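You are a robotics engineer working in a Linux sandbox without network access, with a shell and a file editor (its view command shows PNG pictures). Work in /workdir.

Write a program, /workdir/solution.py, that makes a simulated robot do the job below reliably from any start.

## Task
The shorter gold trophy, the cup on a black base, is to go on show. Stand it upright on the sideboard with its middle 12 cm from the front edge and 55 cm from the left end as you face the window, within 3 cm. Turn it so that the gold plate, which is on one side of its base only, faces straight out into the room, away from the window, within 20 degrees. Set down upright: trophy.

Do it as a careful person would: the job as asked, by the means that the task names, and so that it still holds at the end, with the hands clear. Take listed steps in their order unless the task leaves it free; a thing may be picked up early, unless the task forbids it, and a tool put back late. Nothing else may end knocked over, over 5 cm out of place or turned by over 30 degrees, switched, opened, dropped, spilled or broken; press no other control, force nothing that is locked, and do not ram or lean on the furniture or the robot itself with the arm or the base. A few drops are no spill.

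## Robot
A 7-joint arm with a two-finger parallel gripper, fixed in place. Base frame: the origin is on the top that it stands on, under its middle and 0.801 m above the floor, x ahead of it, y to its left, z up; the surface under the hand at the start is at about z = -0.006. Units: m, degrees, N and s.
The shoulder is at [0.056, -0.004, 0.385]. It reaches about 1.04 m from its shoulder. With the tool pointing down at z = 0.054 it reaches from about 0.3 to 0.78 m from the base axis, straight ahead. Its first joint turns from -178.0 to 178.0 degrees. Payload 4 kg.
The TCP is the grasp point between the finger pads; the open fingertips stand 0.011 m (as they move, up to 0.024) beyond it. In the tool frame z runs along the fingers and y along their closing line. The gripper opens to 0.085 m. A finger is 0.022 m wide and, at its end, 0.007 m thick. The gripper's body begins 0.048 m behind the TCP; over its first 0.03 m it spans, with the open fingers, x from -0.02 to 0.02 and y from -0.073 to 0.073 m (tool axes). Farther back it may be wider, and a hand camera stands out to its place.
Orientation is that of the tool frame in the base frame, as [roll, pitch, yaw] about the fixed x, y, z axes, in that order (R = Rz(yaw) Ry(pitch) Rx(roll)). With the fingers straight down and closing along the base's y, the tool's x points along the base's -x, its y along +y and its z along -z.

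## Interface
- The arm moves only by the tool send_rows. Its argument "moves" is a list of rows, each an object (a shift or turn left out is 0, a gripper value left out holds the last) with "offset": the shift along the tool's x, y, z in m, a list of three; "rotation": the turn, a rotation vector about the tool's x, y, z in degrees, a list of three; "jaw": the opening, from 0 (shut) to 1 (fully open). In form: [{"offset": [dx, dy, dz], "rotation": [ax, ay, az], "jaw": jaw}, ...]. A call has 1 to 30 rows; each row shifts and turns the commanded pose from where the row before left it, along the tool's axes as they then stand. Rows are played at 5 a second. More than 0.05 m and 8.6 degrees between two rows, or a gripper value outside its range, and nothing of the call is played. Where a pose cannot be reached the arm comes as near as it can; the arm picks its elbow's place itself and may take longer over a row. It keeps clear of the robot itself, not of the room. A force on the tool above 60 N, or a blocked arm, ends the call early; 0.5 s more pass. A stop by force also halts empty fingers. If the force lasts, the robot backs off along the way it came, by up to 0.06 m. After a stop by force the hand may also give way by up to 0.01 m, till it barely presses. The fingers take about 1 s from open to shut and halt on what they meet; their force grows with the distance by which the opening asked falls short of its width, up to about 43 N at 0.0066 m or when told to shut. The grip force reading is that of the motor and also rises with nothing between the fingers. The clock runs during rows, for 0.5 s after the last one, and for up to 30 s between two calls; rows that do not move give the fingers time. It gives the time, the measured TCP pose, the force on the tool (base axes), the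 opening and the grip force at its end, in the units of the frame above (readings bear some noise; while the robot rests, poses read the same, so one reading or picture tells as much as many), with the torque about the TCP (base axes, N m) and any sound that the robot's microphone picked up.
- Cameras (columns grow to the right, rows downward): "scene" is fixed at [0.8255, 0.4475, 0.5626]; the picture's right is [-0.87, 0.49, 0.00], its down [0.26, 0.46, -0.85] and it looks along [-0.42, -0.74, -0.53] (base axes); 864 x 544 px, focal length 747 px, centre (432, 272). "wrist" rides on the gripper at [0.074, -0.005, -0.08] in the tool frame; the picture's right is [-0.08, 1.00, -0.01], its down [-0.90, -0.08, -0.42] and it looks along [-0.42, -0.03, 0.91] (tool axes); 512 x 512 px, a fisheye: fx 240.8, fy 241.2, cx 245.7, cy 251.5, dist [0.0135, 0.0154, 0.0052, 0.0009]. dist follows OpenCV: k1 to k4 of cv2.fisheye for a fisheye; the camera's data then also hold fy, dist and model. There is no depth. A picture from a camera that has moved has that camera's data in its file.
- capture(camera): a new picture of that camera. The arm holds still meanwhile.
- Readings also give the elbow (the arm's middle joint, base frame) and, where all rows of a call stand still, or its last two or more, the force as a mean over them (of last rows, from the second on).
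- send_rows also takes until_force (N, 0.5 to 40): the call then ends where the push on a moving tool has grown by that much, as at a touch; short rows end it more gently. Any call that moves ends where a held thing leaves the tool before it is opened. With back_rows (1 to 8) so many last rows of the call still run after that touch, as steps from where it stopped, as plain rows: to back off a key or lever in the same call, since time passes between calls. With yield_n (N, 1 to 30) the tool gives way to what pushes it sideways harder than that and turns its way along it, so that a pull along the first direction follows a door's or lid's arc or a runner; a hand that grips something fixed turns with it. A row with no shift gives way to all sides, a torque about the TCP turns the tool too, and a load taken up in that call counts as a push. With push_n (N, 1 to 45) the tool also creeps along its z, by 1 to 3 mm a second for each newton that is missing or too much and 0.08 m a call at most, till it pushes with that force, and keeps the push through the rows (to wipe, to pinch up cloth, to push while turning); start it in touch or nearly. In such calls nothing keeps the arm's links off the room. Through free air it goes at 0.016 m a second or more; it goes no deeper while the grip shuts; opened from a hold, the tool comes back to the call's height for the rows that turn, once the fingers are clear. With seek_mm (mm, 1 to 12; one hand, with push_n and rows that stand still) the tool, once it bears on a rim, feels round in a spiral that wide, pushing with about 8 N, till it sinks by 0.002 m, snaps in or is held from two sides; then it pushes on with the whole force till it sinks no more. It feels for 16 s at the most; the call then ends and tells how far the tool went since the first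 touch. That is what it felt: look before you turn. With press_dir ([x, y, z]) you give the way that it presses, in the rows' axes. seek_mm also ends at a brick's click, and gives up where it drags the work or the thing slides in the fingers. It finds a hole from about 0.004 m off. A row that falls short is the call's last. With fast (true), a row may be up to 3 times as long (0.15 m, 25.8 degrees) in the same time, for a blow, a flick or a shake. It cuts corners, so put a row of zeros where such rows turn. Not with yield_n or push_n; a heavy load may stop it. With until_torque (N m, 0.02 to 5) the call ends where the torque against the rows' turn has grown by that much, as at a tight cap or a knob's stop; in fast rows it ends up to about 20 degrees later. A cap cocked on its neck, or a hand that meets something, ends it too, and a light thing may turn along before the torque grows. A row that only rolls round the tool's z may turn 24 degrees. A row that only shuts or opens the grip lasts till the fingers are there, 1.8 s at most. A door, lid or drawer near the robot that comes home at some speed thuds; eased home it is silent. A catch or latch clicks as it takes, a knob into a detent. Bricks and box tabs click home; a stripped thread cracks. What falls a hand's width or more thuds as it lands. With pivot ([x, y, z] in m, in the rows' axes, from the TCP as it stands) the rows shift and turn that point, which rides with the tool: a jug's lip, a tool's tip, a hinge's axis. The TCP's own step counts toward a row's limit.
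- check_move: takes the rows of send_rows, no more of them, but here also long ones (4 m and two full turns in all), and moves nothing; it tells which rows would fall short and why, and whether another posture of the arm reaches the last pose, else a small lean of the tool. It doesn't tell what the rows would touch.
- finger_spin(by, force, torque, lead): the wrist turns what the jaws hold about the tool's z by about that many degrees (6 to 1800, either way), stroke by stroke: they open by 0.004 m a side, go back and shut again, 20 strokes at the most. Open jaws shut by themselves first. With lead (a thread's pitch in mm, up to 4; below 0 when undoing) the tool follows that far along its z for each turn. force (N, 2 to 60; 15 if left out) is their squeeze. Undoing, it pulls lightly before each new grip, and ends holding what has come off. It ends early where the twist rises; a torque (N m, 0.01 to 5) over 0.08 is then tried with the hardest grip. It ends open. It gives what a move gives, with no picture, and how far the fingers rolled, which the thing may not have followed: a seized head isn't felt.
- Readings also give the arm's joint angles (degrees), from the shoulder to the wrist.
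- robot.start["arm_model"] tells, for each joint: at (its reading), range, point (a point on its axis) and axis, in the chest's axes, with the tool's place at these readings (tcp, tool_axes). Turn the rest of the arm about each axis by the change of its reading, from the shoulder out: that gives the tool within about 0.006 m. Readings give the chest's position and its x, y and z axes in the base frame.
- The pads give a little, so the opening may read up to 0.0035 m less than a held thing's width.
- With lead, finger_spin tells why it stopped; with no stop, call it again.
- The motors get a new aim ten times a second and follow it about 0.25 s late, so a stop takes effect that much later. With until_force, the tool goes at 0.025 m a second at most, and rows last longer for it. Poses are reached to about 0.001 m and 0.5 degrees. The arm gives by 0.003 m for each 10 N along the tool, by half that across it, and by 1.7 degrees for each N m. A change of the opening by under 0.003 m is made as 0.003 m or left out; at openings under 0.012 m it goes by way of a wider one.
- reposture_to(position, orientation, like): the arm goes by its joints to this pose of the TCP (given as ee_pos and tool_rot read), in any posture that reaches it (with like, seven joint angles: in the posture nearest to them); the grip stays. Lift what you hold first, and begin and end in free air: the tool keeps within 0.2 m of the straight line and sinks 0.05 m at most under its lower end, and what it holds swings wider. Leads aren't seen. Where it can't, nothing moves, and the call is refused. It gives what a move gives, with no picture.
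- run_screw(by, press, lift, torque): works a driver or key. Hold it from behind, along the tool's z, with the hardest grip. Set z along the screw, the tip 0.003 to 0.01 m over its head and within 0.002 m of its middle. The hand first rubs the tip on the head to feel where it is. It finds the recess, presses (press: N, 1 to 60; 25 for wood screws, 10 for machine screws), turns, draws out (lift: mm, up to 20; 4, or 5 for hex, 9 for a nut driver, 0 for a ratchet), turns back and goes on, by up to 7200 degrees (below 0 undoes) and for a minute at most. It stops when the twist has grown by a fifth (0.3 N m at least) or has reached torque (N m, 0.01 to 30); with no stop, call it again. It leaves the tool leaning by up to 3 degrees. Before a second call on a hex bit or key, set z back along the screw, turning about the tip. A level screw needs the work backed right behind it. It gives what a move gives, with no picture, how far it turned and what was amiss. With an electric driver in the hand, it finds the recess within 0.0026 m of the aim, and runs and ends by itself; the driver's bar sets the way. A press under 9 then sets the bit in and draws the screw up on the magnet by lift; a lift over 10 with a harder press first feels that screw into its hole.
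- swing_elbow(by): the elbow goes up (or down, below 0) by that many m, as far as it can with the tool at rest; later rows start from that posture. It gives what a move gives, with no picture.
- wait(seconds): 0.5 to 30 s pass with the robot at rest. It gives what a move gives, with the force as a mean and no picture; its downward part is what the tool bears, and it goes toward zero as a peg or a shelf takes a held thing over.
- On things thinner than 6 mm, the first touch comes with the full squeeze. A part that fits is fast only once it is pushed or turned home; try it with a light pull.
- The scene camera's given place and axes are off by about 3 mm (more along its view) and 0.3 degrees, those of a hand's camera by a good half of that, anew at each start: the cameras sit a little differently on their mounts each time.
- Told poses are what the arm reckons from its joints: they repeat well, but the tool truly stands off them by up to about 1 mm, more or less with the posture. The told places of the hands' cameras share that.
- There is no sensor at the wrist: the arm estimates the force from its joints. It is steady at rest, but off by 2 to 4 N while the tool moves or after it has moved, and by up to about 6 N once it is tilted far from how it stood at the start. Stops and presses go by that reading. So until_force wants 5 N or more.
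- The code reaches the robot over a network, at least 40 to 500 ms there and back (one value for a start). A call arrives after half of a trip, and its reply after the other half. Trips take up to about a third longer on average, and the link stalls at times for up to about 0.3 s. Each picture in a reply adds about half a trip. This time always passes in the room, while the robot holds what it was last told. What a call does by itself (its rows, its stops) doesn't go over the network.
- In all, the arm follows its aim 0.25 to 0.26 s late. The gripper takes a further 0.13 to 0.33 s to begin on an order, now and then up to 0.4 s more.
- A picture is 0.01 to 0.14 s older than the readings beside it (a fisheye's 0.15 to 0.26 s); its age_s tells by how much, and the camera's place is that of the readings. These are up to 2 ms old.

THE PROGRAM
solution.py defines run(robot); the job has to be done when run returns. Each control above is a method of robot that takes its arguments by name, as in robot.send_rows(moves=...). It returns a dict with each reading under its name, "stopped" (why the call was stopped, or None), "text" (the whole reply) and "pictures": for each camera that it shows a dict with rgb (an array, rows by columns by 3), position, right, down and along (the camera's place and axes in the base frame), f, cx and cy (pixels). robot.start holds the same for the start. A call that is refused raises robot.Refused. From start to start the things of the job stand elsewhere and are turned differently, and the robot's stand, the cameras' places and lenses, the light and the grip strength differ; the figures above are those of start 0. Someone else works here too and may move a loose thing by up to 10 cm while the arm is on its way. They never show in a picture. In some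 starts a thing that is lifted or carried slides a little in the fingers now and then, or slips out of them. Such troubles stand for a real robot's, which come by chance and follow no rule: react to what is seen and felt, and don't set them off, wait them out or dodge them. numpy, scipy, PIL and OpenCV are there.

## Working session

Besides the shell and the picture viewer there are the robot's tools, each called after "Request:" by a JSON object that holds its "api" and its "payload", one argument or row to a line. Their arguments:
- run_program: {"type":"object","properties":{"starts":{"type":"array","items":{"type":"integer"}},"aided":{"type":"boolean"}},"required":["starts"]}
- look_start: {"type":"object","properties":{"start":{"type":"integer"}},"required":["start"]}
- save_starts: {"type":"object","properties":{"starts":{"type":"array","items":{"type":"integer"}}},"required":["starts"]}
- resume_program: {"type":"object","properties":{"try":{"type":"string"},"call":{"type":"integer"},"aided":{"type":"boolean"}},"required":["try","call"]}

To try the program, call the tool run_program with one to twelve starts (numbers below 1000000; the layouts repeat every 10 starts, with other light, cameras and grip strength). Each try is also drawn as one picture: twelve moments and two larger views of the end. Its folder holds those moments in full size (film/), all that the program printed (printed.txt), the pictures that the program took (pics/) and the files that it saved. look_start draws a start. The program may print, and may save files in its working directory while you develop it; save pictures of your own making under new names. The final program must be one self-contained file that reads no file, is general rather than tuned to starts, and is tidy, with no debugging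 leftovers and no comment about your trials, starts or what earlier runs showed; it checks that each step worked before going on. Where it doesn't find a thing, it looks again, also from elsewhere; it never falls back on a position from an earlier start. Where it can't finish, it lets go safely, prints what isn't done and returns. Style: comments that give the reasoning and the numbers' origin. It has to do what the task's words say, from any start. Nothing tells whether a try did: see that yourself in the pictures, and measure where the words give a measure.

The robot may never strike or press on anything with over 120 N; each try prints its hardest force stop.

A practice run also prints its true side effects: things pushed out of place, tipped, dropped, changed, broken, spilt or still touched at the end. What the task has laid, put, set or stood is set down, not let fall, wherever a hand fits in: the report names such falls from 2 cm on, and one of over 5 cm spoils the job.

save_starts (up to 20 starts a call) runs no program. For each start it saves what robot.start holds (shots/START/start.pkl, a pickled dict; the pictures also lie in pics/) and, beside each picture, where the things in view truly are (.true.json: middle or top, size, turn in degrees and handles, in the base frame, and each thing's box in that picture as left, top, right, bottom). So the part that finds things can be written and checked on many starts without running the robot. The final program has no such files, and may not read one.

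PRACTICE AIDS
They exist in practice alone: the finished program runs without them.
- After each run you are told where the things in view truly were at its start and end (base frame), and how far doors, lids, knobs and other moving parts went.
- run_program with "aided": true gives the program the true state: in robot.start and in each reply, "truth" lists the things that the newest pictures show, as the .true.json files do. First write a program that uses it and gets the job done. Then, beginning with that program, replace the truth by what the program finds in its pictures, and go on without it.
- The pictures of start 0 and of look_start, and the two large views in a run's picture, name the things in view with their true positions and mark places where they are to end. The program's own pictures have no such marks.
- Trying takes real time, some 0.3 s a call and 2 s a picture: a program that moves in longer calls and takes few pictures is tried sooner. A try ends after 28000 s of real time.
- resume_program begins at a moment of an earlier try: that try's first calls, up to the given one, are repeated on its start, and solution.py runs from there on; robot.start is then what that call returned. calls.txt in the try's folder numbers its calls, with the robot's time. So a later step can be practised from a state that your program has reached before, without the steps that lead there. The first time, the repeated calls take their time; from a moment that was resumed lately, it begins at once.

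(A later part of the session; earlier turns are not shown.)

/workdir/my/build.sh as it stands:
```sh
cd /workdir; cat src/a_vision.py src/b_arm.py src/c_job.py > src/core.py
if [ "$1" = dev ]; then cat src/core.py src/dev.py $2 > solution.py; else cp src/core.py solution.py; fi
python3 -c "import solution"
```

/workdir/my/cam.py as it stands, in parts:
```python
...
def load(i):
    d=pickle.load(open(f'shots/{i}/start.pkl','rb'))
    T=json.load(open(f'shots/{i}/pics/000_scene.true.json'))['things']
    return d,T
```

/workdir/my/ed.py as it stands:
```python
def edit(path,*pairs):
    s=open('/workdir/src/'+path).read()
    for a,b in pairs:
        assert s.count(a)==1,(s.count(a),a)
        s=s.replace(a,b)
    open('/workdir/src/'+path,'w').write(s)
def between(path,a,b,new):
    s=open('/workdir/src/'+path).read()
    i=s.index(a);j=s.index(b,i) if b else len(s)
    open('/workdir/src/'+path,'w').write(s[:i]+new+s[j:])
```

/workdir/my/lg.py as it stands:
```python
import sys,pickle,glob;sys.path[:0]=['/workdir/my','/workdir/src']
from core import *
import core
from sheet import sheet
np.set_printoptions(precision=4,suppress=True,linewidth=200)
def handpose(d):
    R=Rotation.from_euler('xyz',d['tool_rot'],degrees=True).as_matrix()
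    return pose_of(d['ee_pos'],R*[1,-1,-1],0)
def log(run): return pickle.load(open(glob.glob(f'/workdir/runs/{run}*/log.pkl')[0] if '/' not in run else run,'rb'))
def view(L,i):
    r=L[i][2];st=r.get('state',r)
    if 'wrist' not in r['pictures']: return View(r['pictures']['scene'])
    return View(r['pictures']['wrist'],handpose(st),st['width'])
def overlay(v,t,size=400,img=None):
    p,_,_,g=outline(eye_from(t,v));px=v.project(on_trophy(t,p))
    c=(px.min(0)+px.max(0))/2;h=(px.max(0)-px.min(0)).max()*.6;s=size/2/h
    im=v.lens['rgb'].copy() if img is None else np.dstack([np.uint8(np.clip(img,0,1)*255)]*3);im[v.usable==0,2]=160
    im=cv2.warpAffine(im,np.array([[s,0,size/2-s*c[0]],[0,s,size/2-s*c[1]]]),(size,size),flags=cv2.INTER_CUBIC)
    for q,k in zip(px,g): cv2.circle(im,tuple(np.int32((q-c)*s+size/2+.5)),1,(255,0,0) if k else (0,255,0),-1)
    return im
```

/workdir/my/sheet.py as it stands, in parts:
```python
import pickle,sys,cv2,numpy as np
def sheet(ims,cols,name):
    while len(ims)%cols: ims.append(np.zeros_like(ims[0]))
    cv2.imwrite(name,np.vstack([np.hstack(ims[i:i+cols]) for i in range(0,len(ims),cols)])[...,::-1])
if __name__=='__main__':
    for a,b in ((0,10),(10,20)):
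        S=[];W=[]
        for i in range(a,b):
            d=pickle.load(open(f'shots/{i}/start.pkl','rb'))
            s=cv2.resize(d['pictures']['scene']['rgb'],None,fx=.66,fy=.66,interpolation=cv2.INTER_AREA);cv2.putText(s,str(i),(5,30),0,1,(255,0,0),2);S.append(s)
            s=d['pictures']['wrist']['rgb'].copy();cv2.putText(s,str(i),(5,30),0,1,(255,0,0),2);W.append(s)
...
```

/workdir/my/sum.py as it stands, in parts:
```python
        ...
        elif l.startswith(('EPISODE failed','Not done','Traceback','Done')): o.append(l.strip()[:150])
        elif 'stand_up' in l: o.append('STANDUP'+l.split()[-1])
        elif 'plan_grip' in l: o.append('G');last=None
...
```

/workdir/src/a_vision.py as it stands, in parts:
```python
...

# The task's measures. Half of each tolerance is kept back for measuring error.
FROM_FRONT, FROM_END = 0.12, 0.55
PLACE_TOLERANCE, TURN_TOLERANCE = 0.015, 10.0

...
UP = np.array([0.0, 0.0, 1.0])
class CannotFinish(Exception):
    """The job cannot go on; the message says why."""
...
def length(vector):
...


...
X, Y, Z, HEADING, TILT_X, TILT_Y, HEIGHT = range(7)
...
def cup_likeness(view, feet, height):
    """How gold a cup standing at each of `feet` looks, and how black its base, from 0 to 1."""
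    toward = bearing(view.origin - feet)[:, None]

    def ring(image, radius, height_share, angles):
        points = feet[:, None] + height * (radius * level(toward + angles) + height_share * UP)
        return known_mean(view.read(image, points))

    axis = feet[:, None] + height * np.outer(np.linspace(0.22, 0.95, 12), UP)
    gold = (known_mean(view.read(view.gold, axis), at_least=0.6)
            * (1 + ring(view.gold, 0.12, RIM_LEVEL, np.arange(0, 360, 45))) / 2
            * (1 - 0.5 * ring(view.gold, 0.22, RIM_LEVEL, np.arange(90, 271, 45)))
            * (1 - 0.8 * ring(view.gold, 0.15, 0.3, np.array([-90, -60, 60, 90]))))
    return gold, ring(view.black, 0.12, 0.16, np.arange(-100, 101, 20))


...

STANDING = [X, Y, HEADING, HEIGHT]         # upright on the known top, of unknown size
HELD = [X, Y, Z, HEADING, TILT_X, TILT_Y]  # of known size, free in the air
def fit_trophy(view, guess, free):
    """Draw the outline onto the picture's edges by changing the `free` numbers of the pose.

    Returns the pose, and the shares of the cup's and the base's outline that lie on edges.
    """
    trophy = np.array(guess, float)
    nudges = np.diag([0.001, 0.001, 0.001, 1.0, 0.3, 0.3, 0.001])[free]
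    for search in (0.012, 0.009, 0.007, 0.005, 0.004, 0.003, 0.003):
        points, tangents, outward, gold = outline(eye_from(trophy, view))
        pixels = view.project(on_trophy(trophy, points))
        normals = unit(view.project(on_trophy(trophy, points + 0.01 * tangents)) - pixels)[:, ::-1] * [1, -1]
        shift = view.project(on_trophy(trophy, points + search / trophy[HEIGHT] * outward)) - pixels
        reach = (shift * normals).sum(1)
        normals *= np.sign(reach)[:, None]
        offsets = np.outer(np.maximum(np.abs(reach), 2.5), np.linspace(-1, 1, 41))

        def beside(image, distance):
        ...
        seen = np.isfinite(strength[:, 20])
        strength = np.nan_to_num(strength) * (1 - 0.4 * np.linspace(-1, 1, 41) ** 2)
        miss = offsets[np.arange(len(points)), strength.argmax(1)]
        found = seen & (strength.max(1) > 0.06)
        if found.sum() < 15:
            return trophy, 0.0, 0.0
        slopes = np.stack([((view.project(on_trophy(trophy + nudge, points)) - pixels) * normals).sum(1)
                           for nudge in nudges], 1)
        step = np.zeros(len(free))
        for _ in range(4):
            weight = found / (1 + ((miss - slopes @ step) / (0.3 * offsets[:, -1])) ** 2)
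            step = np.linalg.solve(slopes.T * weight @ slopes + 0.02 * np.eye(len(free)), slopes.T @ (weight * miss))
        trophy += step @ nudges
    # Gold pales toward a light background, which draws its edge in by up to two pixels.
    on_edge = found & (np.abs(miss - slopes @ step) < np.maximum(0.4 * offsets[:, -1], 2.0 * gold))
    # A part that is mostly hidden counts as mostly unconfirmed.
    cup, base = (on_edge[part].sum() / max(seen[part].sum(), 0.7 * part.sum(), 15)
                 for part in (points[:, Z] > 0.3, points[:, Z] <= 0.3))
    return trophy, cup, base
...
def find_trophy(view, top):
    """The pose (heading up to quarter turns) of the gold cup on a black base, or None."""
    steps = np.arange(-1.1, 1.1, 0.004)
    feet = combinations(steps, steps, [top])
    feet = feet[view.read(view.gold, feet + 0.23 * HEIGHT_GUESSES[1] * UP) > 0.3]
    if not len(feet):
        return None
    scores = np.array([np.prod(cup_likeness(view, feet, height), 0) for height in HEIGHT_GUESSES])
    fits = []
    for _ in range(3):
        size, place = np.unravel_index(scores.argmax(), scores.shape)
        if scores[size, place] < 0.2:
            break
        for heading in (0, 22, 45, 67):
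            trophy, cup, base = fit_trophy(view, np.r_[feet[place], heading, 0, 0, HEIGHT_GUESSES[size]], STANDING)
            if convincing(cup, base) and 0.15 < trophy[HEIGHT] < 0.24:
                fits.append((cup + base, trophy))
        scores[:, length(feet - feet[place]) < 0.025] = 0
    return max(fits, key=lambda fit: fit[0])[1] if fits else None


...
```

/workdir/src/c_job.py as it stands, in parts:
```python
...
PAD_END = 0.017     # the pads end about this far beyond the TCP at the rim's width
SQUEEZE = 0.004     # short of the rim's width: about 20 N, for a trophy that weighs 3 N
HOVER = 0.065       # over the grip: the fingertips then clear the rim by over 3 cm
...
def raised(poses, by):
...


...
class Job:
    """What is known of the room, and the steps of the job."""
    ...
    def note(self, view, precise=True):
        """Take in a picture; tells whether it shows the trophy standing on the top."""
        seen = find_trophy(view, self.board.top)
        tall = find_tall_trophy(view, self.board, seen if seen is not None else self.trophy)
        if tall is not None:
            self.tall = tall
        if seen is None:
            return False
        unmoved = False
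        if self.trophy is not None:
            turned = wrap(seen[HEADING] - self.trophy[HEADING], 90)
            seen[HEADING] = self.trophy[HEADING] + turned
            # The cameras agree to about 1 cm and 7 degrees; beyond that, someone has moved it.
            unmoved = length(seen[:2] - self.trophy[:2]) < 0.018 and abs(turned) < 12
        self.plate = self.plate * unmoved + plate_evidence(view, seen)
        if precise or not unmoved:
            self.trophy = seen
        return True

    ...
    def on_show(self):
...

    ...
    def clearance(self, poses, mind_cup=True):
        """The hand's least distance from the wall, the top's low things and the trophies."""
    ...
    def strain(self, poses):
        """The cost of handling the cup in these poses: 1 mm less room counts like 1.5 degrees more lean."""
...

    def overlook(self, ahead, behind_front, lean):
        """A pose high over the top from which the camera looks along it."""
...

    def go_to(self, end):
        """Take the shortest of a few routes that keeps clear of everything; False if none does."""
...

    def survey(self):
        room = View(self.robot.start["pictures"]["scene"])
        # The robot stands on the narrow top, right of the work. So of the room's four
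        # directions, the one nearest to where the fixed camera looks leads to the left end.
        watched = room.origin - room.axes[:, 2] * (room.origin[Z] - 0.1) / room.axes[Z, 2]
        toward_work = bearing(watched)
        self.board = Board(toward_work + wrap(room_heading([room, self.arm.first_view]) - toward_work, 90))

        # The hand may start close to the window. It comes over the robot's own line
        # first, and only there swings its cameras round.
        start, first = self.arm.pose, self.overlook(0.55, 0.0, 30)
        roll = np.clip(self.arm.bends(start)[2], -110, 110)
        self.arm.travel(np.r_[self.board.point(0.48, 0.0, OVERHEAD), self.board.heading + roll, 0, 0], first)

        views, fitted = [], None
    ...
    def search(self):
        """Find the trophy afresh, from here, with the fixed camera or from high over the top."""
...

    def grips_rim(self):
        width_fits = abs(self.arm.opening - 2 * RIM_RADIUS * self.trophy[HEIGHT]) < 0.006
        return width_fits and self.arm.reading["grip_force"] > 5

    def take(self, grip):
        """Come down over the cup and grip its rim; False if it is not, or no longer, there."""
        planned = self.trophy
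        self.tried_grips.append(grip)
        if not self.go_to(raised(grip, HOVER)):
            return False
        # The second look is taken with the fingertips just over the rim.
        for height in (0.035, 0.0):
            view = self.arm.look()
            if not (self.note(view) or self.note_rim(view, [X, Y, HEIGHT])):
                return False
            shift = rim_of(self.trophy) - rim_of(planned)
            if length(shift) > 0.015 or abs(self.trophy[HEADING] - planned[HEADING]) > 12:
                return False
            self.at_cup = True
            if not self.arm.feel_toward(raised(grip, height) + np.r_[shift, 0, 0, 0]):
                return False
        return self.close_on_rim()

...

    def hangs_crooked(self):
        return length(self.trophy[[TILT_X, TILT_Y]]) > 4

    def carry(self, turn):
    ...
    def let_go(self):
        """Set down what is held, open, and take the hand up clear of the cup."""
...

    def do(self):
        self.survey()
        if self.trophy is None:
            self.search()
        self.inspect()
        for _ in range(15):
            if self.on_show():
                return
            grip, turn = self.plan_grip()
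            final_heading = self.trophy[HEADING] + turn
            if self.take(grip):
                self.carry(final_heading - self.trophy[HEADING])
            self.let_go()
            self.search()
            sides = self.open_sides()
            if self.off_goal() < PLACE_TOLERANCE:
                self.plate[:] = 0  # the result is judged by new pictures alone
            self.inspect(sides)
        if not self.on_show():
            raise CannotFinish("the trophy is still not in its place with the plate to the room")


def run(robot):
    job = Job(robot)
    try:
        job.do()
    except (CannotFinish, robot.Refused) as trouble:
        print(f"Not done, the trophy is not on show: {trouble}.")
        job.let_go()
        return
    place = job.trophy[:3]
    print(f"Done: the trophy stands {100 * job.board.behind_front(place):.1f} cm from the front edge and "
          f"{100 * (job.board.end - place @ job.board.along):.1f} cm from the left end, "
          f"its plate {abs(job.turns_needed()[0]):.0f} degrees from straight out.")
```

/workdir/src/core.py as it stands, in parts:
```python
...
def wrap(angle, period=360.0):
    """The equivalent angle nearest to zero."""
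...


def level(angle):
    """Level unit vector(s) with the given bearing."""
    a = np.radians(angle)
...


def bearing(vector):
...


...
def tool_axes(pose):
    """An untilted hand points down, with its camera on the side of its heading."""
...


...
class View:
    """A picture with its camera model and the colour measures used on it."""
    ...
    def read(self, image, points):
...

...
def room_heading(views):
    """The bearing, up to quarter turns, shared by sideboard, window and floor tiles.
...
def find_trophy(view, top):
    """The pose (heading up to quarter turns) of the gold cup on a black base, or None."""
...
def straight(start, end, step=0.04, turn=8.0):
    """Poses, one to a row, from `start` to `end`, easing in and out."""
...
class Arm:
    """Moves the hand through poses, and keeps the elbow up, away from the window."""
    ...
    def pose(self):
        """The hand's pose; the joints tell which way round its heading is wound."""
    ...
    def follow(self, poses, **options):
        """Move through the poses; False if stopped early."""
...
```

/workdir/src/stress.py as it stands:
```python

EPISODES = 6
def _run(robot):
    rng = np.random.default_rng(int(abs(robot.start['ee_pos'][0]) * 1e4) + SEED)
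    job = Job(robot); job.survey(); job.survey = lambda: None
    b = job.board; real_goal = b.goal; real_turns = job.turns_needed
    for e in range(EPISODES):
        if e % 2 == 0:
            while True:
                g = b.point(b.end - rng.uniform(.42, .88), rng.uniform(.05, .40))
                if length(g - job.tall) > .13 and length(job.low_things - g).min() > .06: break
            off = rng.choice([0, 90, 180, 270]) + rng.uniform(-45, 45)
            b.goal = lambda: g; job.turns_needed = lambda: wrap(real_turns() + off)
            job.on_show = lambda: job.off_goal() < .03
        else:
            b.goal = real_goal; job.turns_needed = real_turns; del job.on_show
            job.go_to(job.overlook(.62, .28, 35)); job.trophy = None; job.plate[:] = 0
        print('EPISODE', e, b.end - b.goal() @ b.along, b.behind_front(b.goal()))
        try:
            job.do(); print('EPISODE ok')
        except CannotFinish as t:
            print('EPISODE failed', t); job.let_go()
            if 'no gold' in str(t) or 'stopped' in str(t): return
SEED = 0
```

View /tmp/a.png

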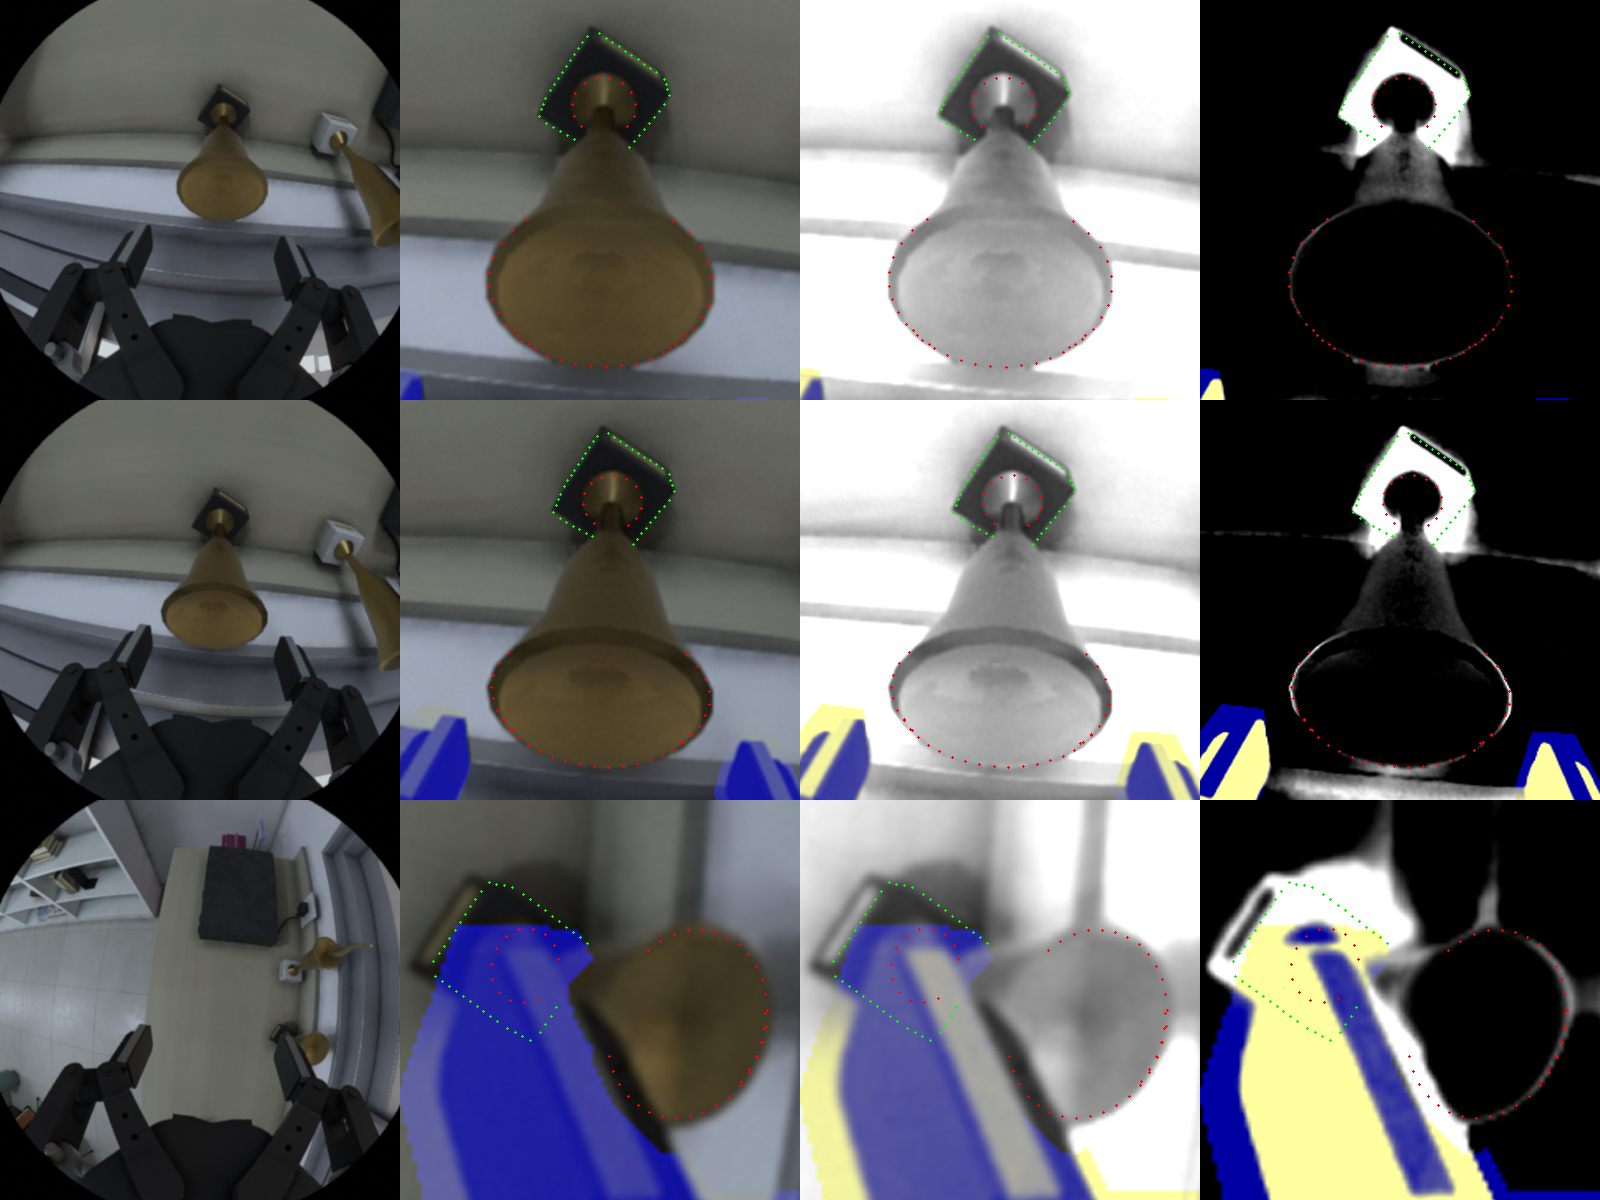

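```bash
cd /workdir/my && python3 - <<'E'
from ed import *
edit('a_vision.py',('''    return max(fits, key=lambda fit: fit[0])[1] if fits else None
''','''    # Faint edges draw the heading in slowly, so the best fit gets a second pass.
    return fit_trophy(view, max(fits, key=lambda fit: fit[0])[1], STANDING)[0] if fits else None
'''))
edit('c_job.py',('''            if length(shift) > 0.015 or abs(self.trophy[HEADING] - planned[HEADING]) > 12:
                return False
''','''            moved = length(shift) > 0.015 or abs(self.trophy[HEADING] - planned[HEADING]) > 12
            if moved or self.clearance(grip, mind_cup=False) < 0:
                return False
'''),('''False if it is not, or no longer, there."""''','''False if things no longer stand as planned."""'''))
E
sh build.sh dev; cat cam.py | head -30
```

```text
import numpy as np,cv2,pickle,json
def proj(c,P):
    d=np.asarray(P,float)-c['position'];x=d@c['right'];y=d@c['down'];z=d@c['along']
    if c.get('model')=='fisheye':
        r=np.hypot(x,y)+1e-12;t=np.arctan2(r,z);k=c['dist'];t2=t*t
        s=t*(1+t2*(k[0]+t2*(k[1]+t2*(k[2]+t2*k[3]))))/r
    else: s=1/np.maximum(z,1e-6)
    return np.stack([c['cx']+c['f']*x*s,c['cy']+c.get('fy',c['f'])*y*s],-1)
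def warp(c,P,off=0):
    uv=proj(c,P).astype(np.float32)+off
    return cv2.remap(c['rgb'],uv[...,0],uv[...,1],cv2.INTER_CUBIC)
def load(i):
    d=pickle.load(open(f'shots/{i}/start.pkl','rb'))
    T=json.load(open(f'shots/{i}/pics/000_scene.true.json'))['things']
    return d,T
```

Request:
{"api": "save_starts", "payload": {
  "starts": [40,41,42,43,44,45,46,47,48,49,50,51,52,53,54,55,56,57,58,59]
}}

```text
shots/40: start.pkl, pics/000_scene.true.json, pics/000_wrist.true.json
shots/41: start.pkl, pics/000_scene.true.json, pics/000_wrist.true.json
shots/42: start.pkl, pics/000_scene.true.json, pics/000_wrist.true.json
shots/43: start.pkl, pics/000_scene.true.json, pics/000_wrist.true.json
shots/44: start.pkl, pics/000_scene.true.json, pics/000_wrist.true.json
shots/45: start.pkl, pics/000_scene.true.json, pics/000_wrist.true.json
shots/46: start.pkl, pics/000_scene.true.json, pics/000_wrist.true.json
shots/47: start.pkl, pics/000_scene.true.json, pics/000_wrist.true.json
shots/48: start.pkl, pics/000_scene.true.json, pics/000_wrist.true.json
shots/49: start.pkl, pics/000_scene.true.json, pics/000_wrist.true.json
shots/50: start.pkl, pics/000_scene.true.json, pics/000_wrist.true.json
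shots/51: start.pkl, pics/000_scene.true.json, pics/000_wrist.true.json
shots/52: start.pkl, pics/000_scene.true.json, pics/000_wrist.true.json
shots/53: start.pkl, pics/000_scene.true.json, pics/000_wrist.true.json
shots/54: start.pkl, pics/000_scene.true.json, pics/000_wrist.true.json
shots/55: start.pkl, pics/000_scene.true.json, pics/000_wrist.true.json
shots/56: start.pkl, pics/000_scene.true.json, pics/000_wrist.true.json
shots/57: start.pkl, pics/000_scene.true.json, pics/000_wrist.true.json
shots/58: start.pkl, pics/000_scene.true.json, pics/000_wrist.true.json
shots/59: start.pkl, pics/000_scene.true.json, pics/000_wrist.true.json
```

```bash
cd /workdir/my && cat > t_head.py <<'E'
from lg import *
yaw=dict(enumerate([179,-136,-139,-137,-133,-135,-135,-173,-136,-131]))
class R: pass
rows={}
for i in list(range(20))+list(range(40,60)):
    r=R();r.start=pickle.load(open(f'/workdir/shots/{i}/start.pkl','rb'));a=Arm(r)
    room=View(r.start['pictures']['scene']);h=yaw[i%10]+180
    w=room.origin - room.axes[:, 2] * (room.origin[Z] - 0.1) / room.axes[Z, 2]
    t=find_trophy(room,-.005)
    rows.setdefault(i%10,[]).append('[look %4.0f r%.2f err %4.1f troph %4s hand %4.0f cam %4.0f]'%(wrap(bearing(w)-h),length(w[:2]),wrap(room_heading([room,a.first_view])-h,90),'-' if t is None else '%.0f'%wrap(bearing(t[:3])-h),wrap(bearing(a.pose[:3])-h),wrap(bearing(room.origin)-h)))
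for k in rows: print(k,*rows[k])
E
python3 t_head.py
```

```text
0 [look  -22 r0.50 err  0.2 troph  -15 hand  -41 cam   29] [look  -11 r0.45 err  0.2 troph  -16 hand  -26 cam   16] [look   -4 r0.39 err  0.2 troph  -15 hand   22 cam   17] [look  -21 r0.63 err  0.8 troph  -16 hand    7 cam   50]
1 [look  -23 r0.59 err -0.2 troph   -4 hand  -25 cam   46] [look  -16 r0.64 err -0.2 troph   -3 hand  -29 cam   59] [look   14 r0.46 err  0.2 troph   -3 hand   30 cam   -4] [look   -0 r0.42 err  0.2 troph   -3 hand   39 cam   32]
2 [look  -24 r0.50 err -0.8 troph  -17 hand   26 cam   36] [look  -25 r0.61 err -0.2 troph  -17 hand   -5 cam   57] [look  -16 r0.40 err -0.2 troph  -17 hand  -53 cam   12] [look  -21 r0.51 err -0.8 troph  -17 hand  -15 cam   34]
3 [look   -8 r0.53 err -0.2 troph   -1 hand   -9 cam   14] [look  -17 r0.76 err -0.2 troph   -1 hand   -3 cam   48] [look   -2 r0.55 err  0.2 troph   -0 hand    8 cam    5] [look  -11 r0.58 err -0.2 troph   -1 hand    4 cam   24]
4 [look  -12 r0.74 err  0.2 troph    8 hand   26 cam   59] [look   -9 r0.73 err  0.2 troph    8 hand  -12 cam   55] [look   -8 r0.80 err  0.8 troph    8 hand   -1 cam   63] [look   14 r0.43 err  0.2 troph    8 hand   38 cam   22]
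5 [look  -18 r0.59 err  0.2 troph   10 hand   41 cam   56] [look  -12 r0.71 err  0.2 troph    9 hand   27 cam   58] [look  -12 r0.72 err  0.8 troph    9 hand  -30 cam   86] [look  -22 r0.81 err -0.2 troph   10 hand  -34 cam   72]
6 [look  -32 r0.55 err -0.8 troph  -12 hand  -51 cam   46] [look   -8 r0.37 err  0.2 troph  -13 hand   22 cam   13] [look  -23 r0.69 err  0.2 troph  -12 hand   -9 cam   54] [look  -14 r0.37 err -0.2 troph  -12 hand   26 cam   20]
7 [look   26 r0.43 err -0.8 troph   13 hand   52 cam  -14] [look   20 r0.45 err -0.2 troph   12 hand   33 cam   -2] [look  -12 r0.60 err -0.8 troph   13 hand  -24 cam   69] [look  -14 r0.61 err -0.2 troph   13 hand   14 cam   73]
8 [look  -20 r0.61 err -0.2 troph  -21 hand  -34 cam   65] [look  -24 r0.56 err  0.2 troph  -21 hand  -17 cam   52] [look  -12 r0.40 err  0.2 troph  -22 hand   29 cam   30] [look  -10 r0.36 err  0.2 troph  -22 hand  -37 cam   -0]
9 [look  -13 r0.42 err  0.2 troph  -16 hand   -5 cam    1] [look  -23 r0.56 err -0.8 troph  -17 hand  -27 cam   38] [look    1 r0.38 err -0.8 troph  -16 hand   35 cam    5] [look  -21 r0.64 err -0.2 troph  -16 hand  -38 cam   53]
```

```bash
cd /workdir/my && python3 - <<'E'
from ed import *
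edit('c_job.py',('''        # The robot stands on the narrow top, right of the work. So of the room's four
        # directions, the one nearest to where the fixed camera looks leads to the left end.
        watched = room.origin - room.axes[:, 2] * (room.origin[Z] - 0.1) / room.axes[Z, 2]
        toward_work = bearing(watched)
''','''        # The robot stands on the narrow top, right of the work. So of the room's four directions, the one
        # nearest to the trophy, or failing that to where the fixed camera looks, leads to the left end.
        work = find_trophy(room, 0.0)
        if work is None:
            work = room.origin - room.axes[:, 2] * (room.origin[Z] - 0.1) / room.axes[Z, 2]
        toward_work = bearing(work)
'''))
edit('stress.py',('SEED = 0','SEED = 1'),('EPISODES = 6','EPISODES = 8'),('rng.uniform(.42, .88), rng.uniform(.05, .40)','rng.uniform(.40, .85), rng.uniform(.05, .40)'))
E
sh build.sh dev src/stress.py
```

```text
(no output)
```

Request:
{"api": "run_program", "payload": {
  "starts": [13,35,18,11,28,30],
  "aided": true
}}

```text
start 13: the program ran to its end; ended at 549 s after 257 calls; force stops 0; side effects: none; picture: runs/015_start13/film.png
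truly, at the start (base frame, m): trophy middle [0.592, 0.537, 0.096], turned -102.0 degrees; sideboard top top [0.128, 0.011, -0.001], turned -137.0 degrees
truly, at the end (base frame, m): trophy middle [0.5, 0.486, 0.096], turned -139.0 degrees; disc player power button middle [0.639, 0.604, 0.029], slid to -0.0 (shut 0.0, open 0.003); disc player play button middle [0.664, 0.628, 0.029], slid to -0.0 (shut 0.0, open 0.003)
truly, parts that move: disc player power button slides from 0 (shut) to 3 (open) mm: -0 at the start, -0 to -0 on the way, -0 at the end; disc player play button slides from 0 (shut) to 3 (open) mm: -0 at the start, -0 to -0 on the way, -0 at the end; disc player eject button slides from 0 (shut) to 3 (open) mm: -0 at the start, -0 to -0 on the way, -0 at the end; disc tray slides from 0 (shut) to 148 (open) mm: 0 at the start, 0 to 0 on the way, 0 at the end

start 35: the program ran to its end; ended at 543 s after 270 calls; force stops 0; side effects: none; picture: runs/015_start35/film.png
truly, at the start (base frame, m): trophy middle [0.461, 0.648, 0.1], turned -43.0 degrees; sideboard top top [0.102, 0.061, -0.003], turned -135.0 degrees; trophy middle [0.717, 0.417, 0.17], turned -135.0 degrees
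truly, at the end (base frame, m): trophy middle [0.448, 0.558, 0.1], turned -141.0 degrees; disc player power button middle [0.586, 0.676, 0.027], slid to -0.0 (shut 0.0, open 0.003); disc player play button middle [0.611, 0.701, 0.027], slid to -0.0 (shut 0.0, open 0.003)
truly, parts that move: disc player power button slides from 0 (shut) to 3 (open) mm: -0 at the start, -0 to -0 on the way, -0 at the end; disc player play button slides from 0 (shut) to 3 (open) mm: -0 at the start, -0 to -0 on the way, -0 at the end; disc player eject button slides from 0 (shut) to 3 (open) mm: -0 at the start, -0 to -0 on the way, -0 at the end; disc tray slides from 0 (shut) to 148 (open) mm: 0 at the start, 0 to 0 on the way, 0 at the end

start 18: the program ran to its end; ended at 803 s after 333 calls; force stops 0; side effects: none; picture: runs/015_start18/film.png
truly, at the start (base frame, m): trophy middle [0.513, 0.215, 0.096], turned -165.0 degrees; trophy middle [0.655, 0.34, 0.161], turned -136.0 degrees
truly, at the end (base frame, m): trophy middle [0.391, 0.487, 0.096], turned -136.0 degrees; disc player power button middle [0.53, 0.602, 0.027], slid to -0.0 (shut 0.0, open 0.003); disc player play button middle [0.555, 0.627, 0.027], slid to -0.0 (shut 0.0, open 0.003)
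truly, parts that move: disc player power button slides from 0 (shut) to 3 (open) mm: -0 at the start, -0 to -0 on the way, -0 at the end; disc player play button slides from 0 (shut) to 3 (open) mm: -0 at the start, -0 to -0 on the way, -0 at the end; disc player eject button slides from 0 (shut) to 3 (open) mm: -0 at the start, -0 to -0 on the way, -0 at the end; louvred window shutter slides from 0 (shut) to 560 (open) mm: 0 at the start, 0 to 0 on the way, 0 at the end; disc tray slides from 0 (shut) to 148 (open) mm: 0 at the start, 0 to 0 on the way, 0 at the end

start 11: the program ran to its end; ended at 550 s after 273 calls; force stops 0; side effects: none; picture: runs/015_start11/film.png
truly, at the start (base frame, m): trophy middle [0.528, 0.463, 0.096], turned 146.0 degrees; trophy middle [0.654, 0.37, 0.162], turned -136.0 degrees
truly, at the end (base frame, m): trophy middle [0.39, 0.519, 0.096], turned -135.0 degrees; disc player power button middle [0.53, 0.633, 0.028], slid to -0.0 (shut 0.0, open 0.003); disc player play button middle [0.555, 0.657, 0.028], slid to -0.0 (shut 0.0, open 0.003)
truly, parts that move: disc player power button slides from 0 (shut) to 3 (open) mm: -0 at the start, -0 to -0 on the way, -0 at the end; disc player play button slides from 0 (shut) to 3 (open) mm: -0 at the start, -0 to -0 on the way, -0 at the end; disc player eject button slides from 0 (shut) to 3 (open) mm: -0 at the start, -0 to -0 on the way, -0 at the end; louvred window shutter slides from 0 (shut) to 560 (open) mm: 0 at the start, 0 to 0 on the way, 0 at the end; disc tray slides from 0 (shut) to 148 (open) mm: 0 at the start, 0 to 0 on the way, 0 at the end

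start 28: the program ran to its end; ended at 549 s after 273 calls; force stops 0; side effects: none; picture: runs/015_start28/film.png
truly, at the start (base frame, m): trophy middle [0.513, 0.215, 0.096], turned -165.0 degrees; trophy middle [0.655, 0.34, 0.161], turned -136.0 degrees
truly, at the end (base frame, m): trophy middle [0.39, 0.485, 0.096], turned -136.0 degrees; disc player eject button middle [0.618, 0.687, 0.027], slid to -0.0 (shut 0.0, open 0.003)
truly, parts that move: louvred window shutter slides from 0 (shut) to 560 (open) mm: 0 at the start, 0 to 0 on the way, 0 at the end; disc player power button slides from 0 (shut) to 3 (open) mm: -0 at the start, -0 to -0 on the way, -0 at the end; disc player play button slides from 0 (shut) to 3 (open) mm: -0 at the start, -0 to -0 on the way, -0 at the end; disc player eject button slides from 0 (shut) to 3 (open) mm: -0 at the start, -0 to -0 on the way, -0 at the end; disc tray slides from 0 (shut) to 148 (open) mm: 0 at the start, 0 to 0 on the way, 0 at the end

start 30: the program ran to its end; ended at 589 s after 276 calls; force stops 0; side effects: none; picture: runs/015_start30/film.png
truly, at the start (base frame, m): trophy middle [0.531, -0.16, 0.085], turned 109.0 degrees; sideboard top top [0.114, -0.081, -0.006], turned 179.0 degrees
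truly, at the end (base frame, m): trophy middle [0.709, 0.014, 0.085], turned 179.0 degrees; sideboard top top [0.114, -0.081, -0.006], turned 179.0 degrees; disc player play button middle [0.928, -0.004, 0.024], slid to -0.0 (shut 0.0, open 0.003); disc player eject button middle [1.015, -0.005, 0.024], slid to -0.0 (shut 0.0, open 0.003)
truly, parts that move: disc player power button slides from 0 (shut) to 3 (open) mm: -0 at the start, -0 to -0 on the way, -0 at the end; disc player play button slides from 0 (shut) to 3 (open) mm: -0 at the start, -0 to -0 on the way, -0 at the end; disc player eject button slides from 0 (shut) to 3 (open) mm: -0 at the start, -0 to -0 on the way, -0 at the end
```

```bash
cd /workdir && python3 my/sum.py 014
```

```text
(no output)
```

```bash
cd /workdir && python3 my/sum.py 015 | sed 's/slide/s/g'
```

```text
11 G ..... ok| G . s(5,3) . G .... ok| G .... s(-7,5) ok| G s(-0,2) G ..... ok| G s(0,6) G ...... ok| G .. s(-10,2) . G .... ok| G s(1,0) ... ok| G .... ok|
13 G ... ok| G ... ok| G ... LEFT@64 s(-9,2) G . s(-3,-0) s(-10,4) G ... ok| G ...... ok| G s(0,0) ....... ok| G ...... G ... LEFT@203 ok| G ..... ok| G .... s(4,5) ok|
18 G s(5,2) ..... G ... s(-2,8) ok| G ..... ok| G . TILT10@94 s(11,4) . G . s(1,6) G ... ok| G . s(-5,5) . G . s(4,6) . G . s(5,3) G .. ok| G ... s(4,6) ok| G s(2,3) G ... s(1,-5) ok| G s(-1,5) G ... ok| G .. s(-6,6) G .. ok|
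28 G .... s(-2,-12) . ok| G s(3,6) G s(1,2) G s(-0,3) G ... s(-3,4) G .. ok| G .. s(-0,-6) .. ok| G .. s(3,4) G .... ok| G .... ok| G .... ok| G ...... ok| G ...... ok|
30 G ..... ok| G ..... ok| G s(-1,-0) ... s(4,15) G .. ok| G ... LEFT@123 held-false(-0,-10) G . s(-3,7) G .. ok| G s(-1,-1) s(-0,4) G s(-0,0) s(-0,13) G .. ok| G .... ok| G .. s(6,5) ok| G ... ok|
35 G . s(-2,-6) . ok| G .. ok| G s(1,0) .... ok| G s(0,4) G ..... ok| G . s(2,3) G . s(1,4) G ... ok| G . s(-4,4) G .... ok| G s(2,4) G .. s(0,7) ok| G s(-2,3) G .. s(-1,6) ok|
```

```bash
cd /workdir && cat src/stress.py > src/moved.py && cat >> src/moved.py <<'E'
EPISODES = 6; SEED = 5
_rng = np.random.default_rng(); _n = [0]
_take = Job.take
def take(self, grip):
    _n[0] += 1
    if _n[0] % 2 == 0: return _take(self, grip)
    mode = (_n[0] // 2) % 3
    for k in range(100):
        d = np.r_[level(_rng.uniform(0, 360)) * (_rng.uniform(.02, .1) if mode == 0 else _rng.uniform(.01, .07)), 0, 0, 0]
        if np.isfinite(self.strain(np.array([grip + d, raised(grip + d, HOVER)]))): break
    print('FAKE', mode, d[:2], d[:3] @ tool_axes(grip))
    if mode == 0:
        self.trophy = self.trophy + np.r_[d, 0]
        return _take(self, grip + d)
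    feel = self.arm.feel_toward; c = [0]
    def f(pose, **k):
        c[0] += 1
        if c[0] == 2:
            self.arm.follow(straight(self.arm.pose, self.arm.pose + d)); pose = pose + d; self.trophy = self.trophy + np.r_[d, 0]
        return feel(pose, **k)
    self.arm.feel_toward = f
    try: return _take(self, grip)
    finally: del self.arm.feel_toward
Job.take = take
E
sed -i "s/        elif 'stand_up' in l/        elif l.startswith('FAKE'): o.append('F'+l[5]+'(%.0f,%.0f)'%tuple(1e3*float(x) for x in l.split('[')[2].strip(' ]\\\\n').split()[:2]))\n        elif 'stand_up' in l/" my/sum.py; sh my/build.sh dev src/moved.py
```

```text
(no output)
```

Request:
{"api": "run_program", "payload": {
  "starts": [41,42,47,44],
  "aided": true
}}

```text
start 41: the program ran to its end; ended at 535 s after 270 calls; force stops 0; side effects: none; picture: runs/016_start41/film.png
truly, at the start (base frame, m): trophy middle [0.528, 0.463, 0.096], turned 146.0 degrees
truly, at the end (base frame, m): trophy middle [0.396, 0.521, 0.096], turned -136.0 degrees; disc player power button middle [0.53, 0.633, 0.028], slid to -0.0 (shut 0.0, open 0.003); disc player play button middle [0.555, 0.657, 0.028], slid to -0.0 (shut 0.0, open 0.003)
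truly, parts that move: louvred window shutter slides from 0 (shut) to 560 (open) mm: 0 at the start, 0 to 0 on the way, 0 at the end; disc player power button slides from 0 (shut) to 3 (open) mm: -0 at the start, -0 to -0 on the way, -0 at the end; disc player play button slides from 0 (shut) to 3 (open) mm: -0 at the start, -0 to -0 on the way, -0 at the end; disc player eject button slides from 0 (shut) to 3 (open) mm: -0 at the start, -0 to -0 on the way, -0 at the end; disc tray slides from 0 (shut) to 148 (open) mm: 0 at the start, 0 to 0 on the way, 0 at the end

start 42: the program ran to its end; ended at 483 s after 210 calls; force stops 0; side effects: none; picture: runs/016_start42/film.png
truly, at the start (base frame, m): trophy middle [0.521, 0.234, 0.091], turned -53.0 degrees; sideboard top top [0.104, -0.02, -0.007], turned -139.0 degrees
truly, at the end (base frame, m): trophy middle [0.49, 0.446, 0.091], turned -139.0 degrees; sideboard top top [0.104, -0.02, -0.007], turned -139.0 degrees; disc player power button middle [0.639, 0.553, 0.023], slid to -0.0 (shut 0.0, open 0.003); disc player play button middle [0.665, 0.576, 0.023], slid to -0.0 (shut 0.0, open 0.003); disc player eject button middle [0.731, 0.632, 0.023], slid to -0.0 (shut 0.0, open 0.003)
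truly, parts that move: louvred window shutter slides from 0 (shut) to 560 (open) mm: 0 at the start, 0 to 0 on the way, 0 at the end; disc player power button slides from 0 (shut) to 3 (open) mm: -0 at the start, -0 to -0 on the way, -0 at the end; disc player play button slides from 0 (shut) to 3 (open) mm: -0 at the start, -0 to -0 on the way, -0 at the end; disc player eject button slides from 0 (shut) to 3 (open) mm: -0 at the start, -0 to -0 on the way, -0 at the end; disc tray slides from 0 (shut) to 148 (open) mm: 0 at the start, 0 to 0 on the way, 0 at the end

start 47: the program ran to its end; ended at 875 s after 403 calls; force stops 0; side effects: none; picture: runs/016_start47/film.png
truly, at the start (base frame, m): trophy middle [0.528, 0.187, 0.086], turned -46.0 degrees; trophy middle [0.773, -0.128, 0.149], turned -173.0 degrees
truly, at the end (base frame, m): trophy middle [0.668, 0.149, 0.086], turned -174.0 degrees; disc player power button middle [0.834, 0.156, 0.021], slid to -0.0 (shut 0.0, open 0.003); disc player play button middle [0.869, 0.16, 0.021], slid to -0.0 (shut 0.0, open 0.003)
truly, parts that move: disc player power button slides from 0 (shut) to 3 (open) mm: -0 at the start, -0 to -0 on the way, -0 at the end; disc player play button slides from 0 (shut) to 3 (open) mm: -0 at the start, -0 to -0 on the way, -0 at the end; disc player eject button slides from 0 (shut) to 3 (open) mm: -0 at the start, -0 to -0 on the way, -0 at the end; louvred window shutter slides from 0 (shut) to 560 (open) mm: 0 at the start, 0 to 0 on the way, 0 at the end; disc tray slides from 0 (shut) to 148 (open) mm: 0 at the start, 0 to 0 on the way, 0 at the end

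start 44: the program ran to its end; ended at 510 s after 256 calls; force stops 0; side effects: none; picture: runs/016_start44/film.png
truly, at the start (base frame, m): trophy middle [0.443, 0.641, 0.101], turned 159.0 degrees; trophy middle [0.667, 0.378, 0.171], turned -133.0 degrees
truly, at the end (base frame, m): trophy middle [0.394, 0.511, 0.101], turned -132.0 degrees; disc player power button middle [0.528, 0.632, 0.027], slid to -0.0 (shut 0.0, open 0.003); disc player play button middle [0.551, 0.658, 0.027], slid to -0.0 (shut 0.0, open 0.003)
truly, parts that move: disc player power button slides from 0 (shut) to 3 (open) mm: -0 at the start, -0 to -0 on the way, -0 at the end; disc player play button slides from 0 (shut) to 3 (open) mm: -0 at the start, -0 to -0 on the way, -0 at the end; louvred window shutter slides from 0 (shut) to 560 (open) mm: 0 at the start, 0 to 0 on the way, 0 at the end; disc tray slides from 0 (shut) to 148 (open) mm: 0 at the start, 0 to 0 on the way, 0 at the end; disc player eject button slides from 0 (shut) to 3 (open) mm: -0 at the start, -0 to -0 on the way, -0 at the end
```

```bash
cd /workdir && python3 my/sum.py $(ls runs | tail -1 | cut -c1-3) | sed 's/slide/s/g'
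```

```text
41 G F0(-49,31) G ..... ok| G F1(12,-62) G ... s(-0,-4) .. ok| G F2(-42,-20) G s(-2,7) G F0(-11,43) G ..... ok| G F1(5,-16) G .. s(-6,6) G F2(-14,-33) G ... ok| G F0(-18,17) G ..... ok| G F1(43,-48) G ..... ok|
42 G F0(-39,28) G s(-1,-0) ... ok| G F1(-8,-8) ..... s(5,-8) ok| G .... s(0,-6) ok| G F2(-16,-27) G ..... ok| G F0(48,-81) G . s(-2,4) ok| G F1(27,36) G .. ok|
44 G F0(32,-10) G ....... ok| G F1(42,32) G ....... ok| G F2(-46,-24) G ...... ok| G F0(-15,-74) G ...... ok| G F1(3,39) G ...... ok| G F2(-14,1) G ...... ok|
47 G F0(26,18) G .... ok| G F1(-57,33) G s(-0,4) G F2(7,8) .. G s(0,2) ... G F0(51,-27) G s(-1,3) G F1(66,1) G .. ok| G F2(-23,19) G . s(1,-6) ok| G F0(-50,-2) G .. ok| G F1(-28,47) G .... s(8,4) G F2(-45,11) G s(0,5) G F0(-68,-10) G ... ok| G F1(38,56) G ... TILT8@331 s(-13,-1) s(-18,6) G F2(-36,60) G . s(-1,4) G F0(-42,-73) G ... ok|
```

```bash
cd /workdir && cat > my/goals.py <<'E'
import glob,re,json,numpy as np,sys
top={}
for f in glob.glob('/workdir/shots/*/pics/*.true.json'):
    for t in json.load(open(f))['things']:
        if t['name']=='sideboard top': top[int(f.split('/')[3])%10]=t
def frame(k):
    t=top[k%10];o=np.array(t.get('top',t.get('centre')));a=np.radians(t['yaw']+180);u=np.array([np.cos(a),np.sin(a),0]);n=np.array([-u[1],u[0],0])
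    return o,u,n,t['yaw']
if __name__=='__main__':
  seen=set()
  for f in sorted(glob.glob('/workdir/runs/0[01]*/printed.txt'))[::-1]:
    k=int(re.search(r'start(\d+)',f)[1]);m=re.search(r'survey heading (\S+) front (\S+) end (\S+) top (\S+)',open(f).read())
    if not m or k in seen or k%10 not in top: continue
    seen.add(k);o,u,n,y=frame(k);h,fr,e,z=map(float,m.groups())
    print('%d:(%.1f %.0f %.0f %.0f)'%(k,(h-y)%360-180,1e3*(fr-o@n-.225),1e3*(e-o@u-1.15),1e3*(z-o[2])),end=' ')
E
python3 my/goals.py; echo; grep -v '^ $' runs/016_start47/printed.txt | tail -11 | cut -c1-170; grep survey runs/016_start47/printed.txt
```

```text
47:(-0.5 -3 8 -6) 42:(-0.4 -1 -5 -3) 35:(0.4 -6 -5 -4) 30:(0.3 -2 -5 -3) 13:(-0.1 -3 3 -8) 32:(-0.5 0 2 1) 29:(-0.5 -3 -4 2) 27:(-0.2 -4 -5 0) 26:(-0.1 -2 -0 -5) 23:(-0.2 -3 -1 1) 22:(-0.1 -4 3 -5) 25:(0.4 -1 -7 -5) 20:(0.3 -4 -4 -5) 16:(-0.2 -2 -4 -1) 10:(0.4 -6 -6 0) 9:(-0.4 -6 2 -0) 12:(-0.4 -3 -3 -6) 7:(-0.2 -5 3 -8) 6:(-0.1 -8 6 -5) 5:(0.3 -4 -1 -3) 2:(-0.5 1 -0 -2) 3:(-0.0 1 0 -2) 0:(0.2 -3 -4 -1) 
398 send_rows 21 863.0 [0.6643, 0.1512, 0.1603] [  23   57   21   63  -20   64 -113] F [3.6, 2.1, 0.0] 0.0655 20.4 stopped in row 14: the force on the tool changed by as 
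399 send_rows 6 865.9 [0.664, 0.1505, 0.1614] [  23   57   21   63  -20   64 -113] F [3.4, 2.2, 2.2] 0.0852 0.0   ([0.668, 0.149, 0.086], -174.0, 0, [-0.009, 0.18])
400 send_rows 10 868.6 [0.6641, 0.1513, 0.2256] [  23   52   22   59  -19   72 -114] F [1.5, 1.5, -0.5] 0.0852 0.0   ([0.668, 0.149, 0.086], -174.0, 0, [-0.009, 0.18])
401 cap wrist ([0.668, 0.149, 0.086], -174.0, 0, [-0.009, 0.18])
   > note True [ 0.6685  0.1512 -0.0152  6.1533  0.      0.      0.1902] plate [ 0.  1. -1.  0.] tall [ 0.7807 -0.1282 -0.0152]
402 send_rows 22 874.7 [0.5684, 0.3239, 0.2343] [ 28  49 -10  64   8  68  -8] F [1.4, 1.4, 1.9] 0.0852 0.1   ([0.668, 0.149, 0.086], -174.0, 0, [-0.009, 0.18])
   > travel bends [65. 67. -3.]
403 cap wrist ([0.668, 0.149, 0.086], -174.0, 0, [-0.009, 0.18])
   > note True [ 0.6702  0.1448 -0.0152  6.2425  0.      0.      0.1911] plate [0. 1. 0. 0.] tall [ 0.7807 -0.1282 -0.0152]
EPISODE ok

   > survey heading 6.54 front 0.1947 end 1.2258 top -0.0152 goal [ 0.6629  0.1512 -0.0152] low 1015
```

```bash
cd /workdir/my && python3 - <<'E'
from ed import *
edit('a_vision.py',('''# The task's measures. Half of each tolerance is kept back for measuring error.''','''# The task's measures. Of its 3 cm and 20 degrees, over half is kept back for measuring error.'''),
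('PLACE_TOLERANCE, TURN_TOLERANCE = 0.015, 10.0','PLACE_TOLERANCE, TURN_TOLERANCE = 0.012, 8.0'),
('''STANDING = [X, Y, HEADING, HEIGHT] ''','''# Which numbers of a trophy's pose a fit may change.
STANDING = [X, Y, HEADING, HEIGHT] '''),
('''    for search in (0.012, 0.009, 0.007, 0.005, 0.004, 0.003, 0.003):
''','''    # Edges are sought across the outline, ever less far as the fit closes in.
    for search in (0.012, 0.009, 0.007, 0.005, 0.004, 0.003, 0.003):
'''),
('''        step = np.zeros(len(free))
        for _ in range(4):
''','''        step = np.zeros(len(free))
        for _ in range(4):  # damped least squares, reweighted so that stray edges count for little
'''),
('''    axis = feet[:, None] + height * np.outer(np.linspace(0.22, 0.95, 12), UP)
''','''    # Gold is wanted along the axis and within the rim, but not outside the rim or beside the stem.
    axis = feet[:, None] + height * np.outer(np.linspace(0.22, 0.95, 12), UP)
'''),
('''    steps = np.arange(-1.1, 1.1, 0.004)
    feet =''','''    # Every place within the arm's reach is tried at which the cup's foot would look gold.
    steps = np.arange(-1.1, 1.1, 0.004)
    feet ='''))
edit('c_job.py',('''            # The cameras agree to about 1 cm and 7 degrees; beyond that, someone has moved it.
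''','''            # Each camera's mounting allows an error of nearly 1 cm. A larger change means that
            # someone has moved it, and then the plate's side is no longer known.
'''),
('''        for _ in range(15):
            if self.on_show():
                return
''','''        for _ in range(15):  # one grip will do, unless the cup slips or is moved
            if self.on_show():
                break
'''),
('''            raise CannotFinish("the trophy is still not in its place with the plate to the room")
''','''            raise CannotFinish("the trophy is still not in its place with the plate to the room")
        self.go_to(self.overlook(0.5, 0.1, 20))  # the hand ends high, well clear of everything
'''),
('''        print(f"Not done, the trophy is not on show: {trouble}.")
        job.let_go()
''','''        job.let_go()
        print(f"Not done, the trophy is not on show: {trouble}.")
'''),
('''    def survey(self):
''','''    def survey(self):
        """Measure the sideboard from high over it, and note what stands on it."""
'''),
('''    def do(self):
''','''    def do(self):
        """Measure, then take, carry, set down and check until the trophy is on show."""
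'''),
('''    def grips_rim(self):
''','''    def grips_rim(self):
        """Whether the fingers press on something as wide as the rim, allowing for the pads' give."""
'''),
('''    def hangs_crooked(self):
''','''    def hangs_crooked(self):
        """Whether it tilts by more than a quarter of the 16 degrees or so at which it would topple."""
'''),
('''about 20 N, for a trophy that weighs 3 N''','''a grip of about 20 N, ample for so light a cup'''))
E
sh build.sh; cd ..; python3 -m pyflakes solution.py 2>&1 | head; awk 'length>124' solution.py | cut -c1-80; grep -n -i -E "truth|pickle|open\(|trial|debug" solution.py; wc -l solution.py
```

```text
python3.13: No module named pyflakes
1134 solution.py
```

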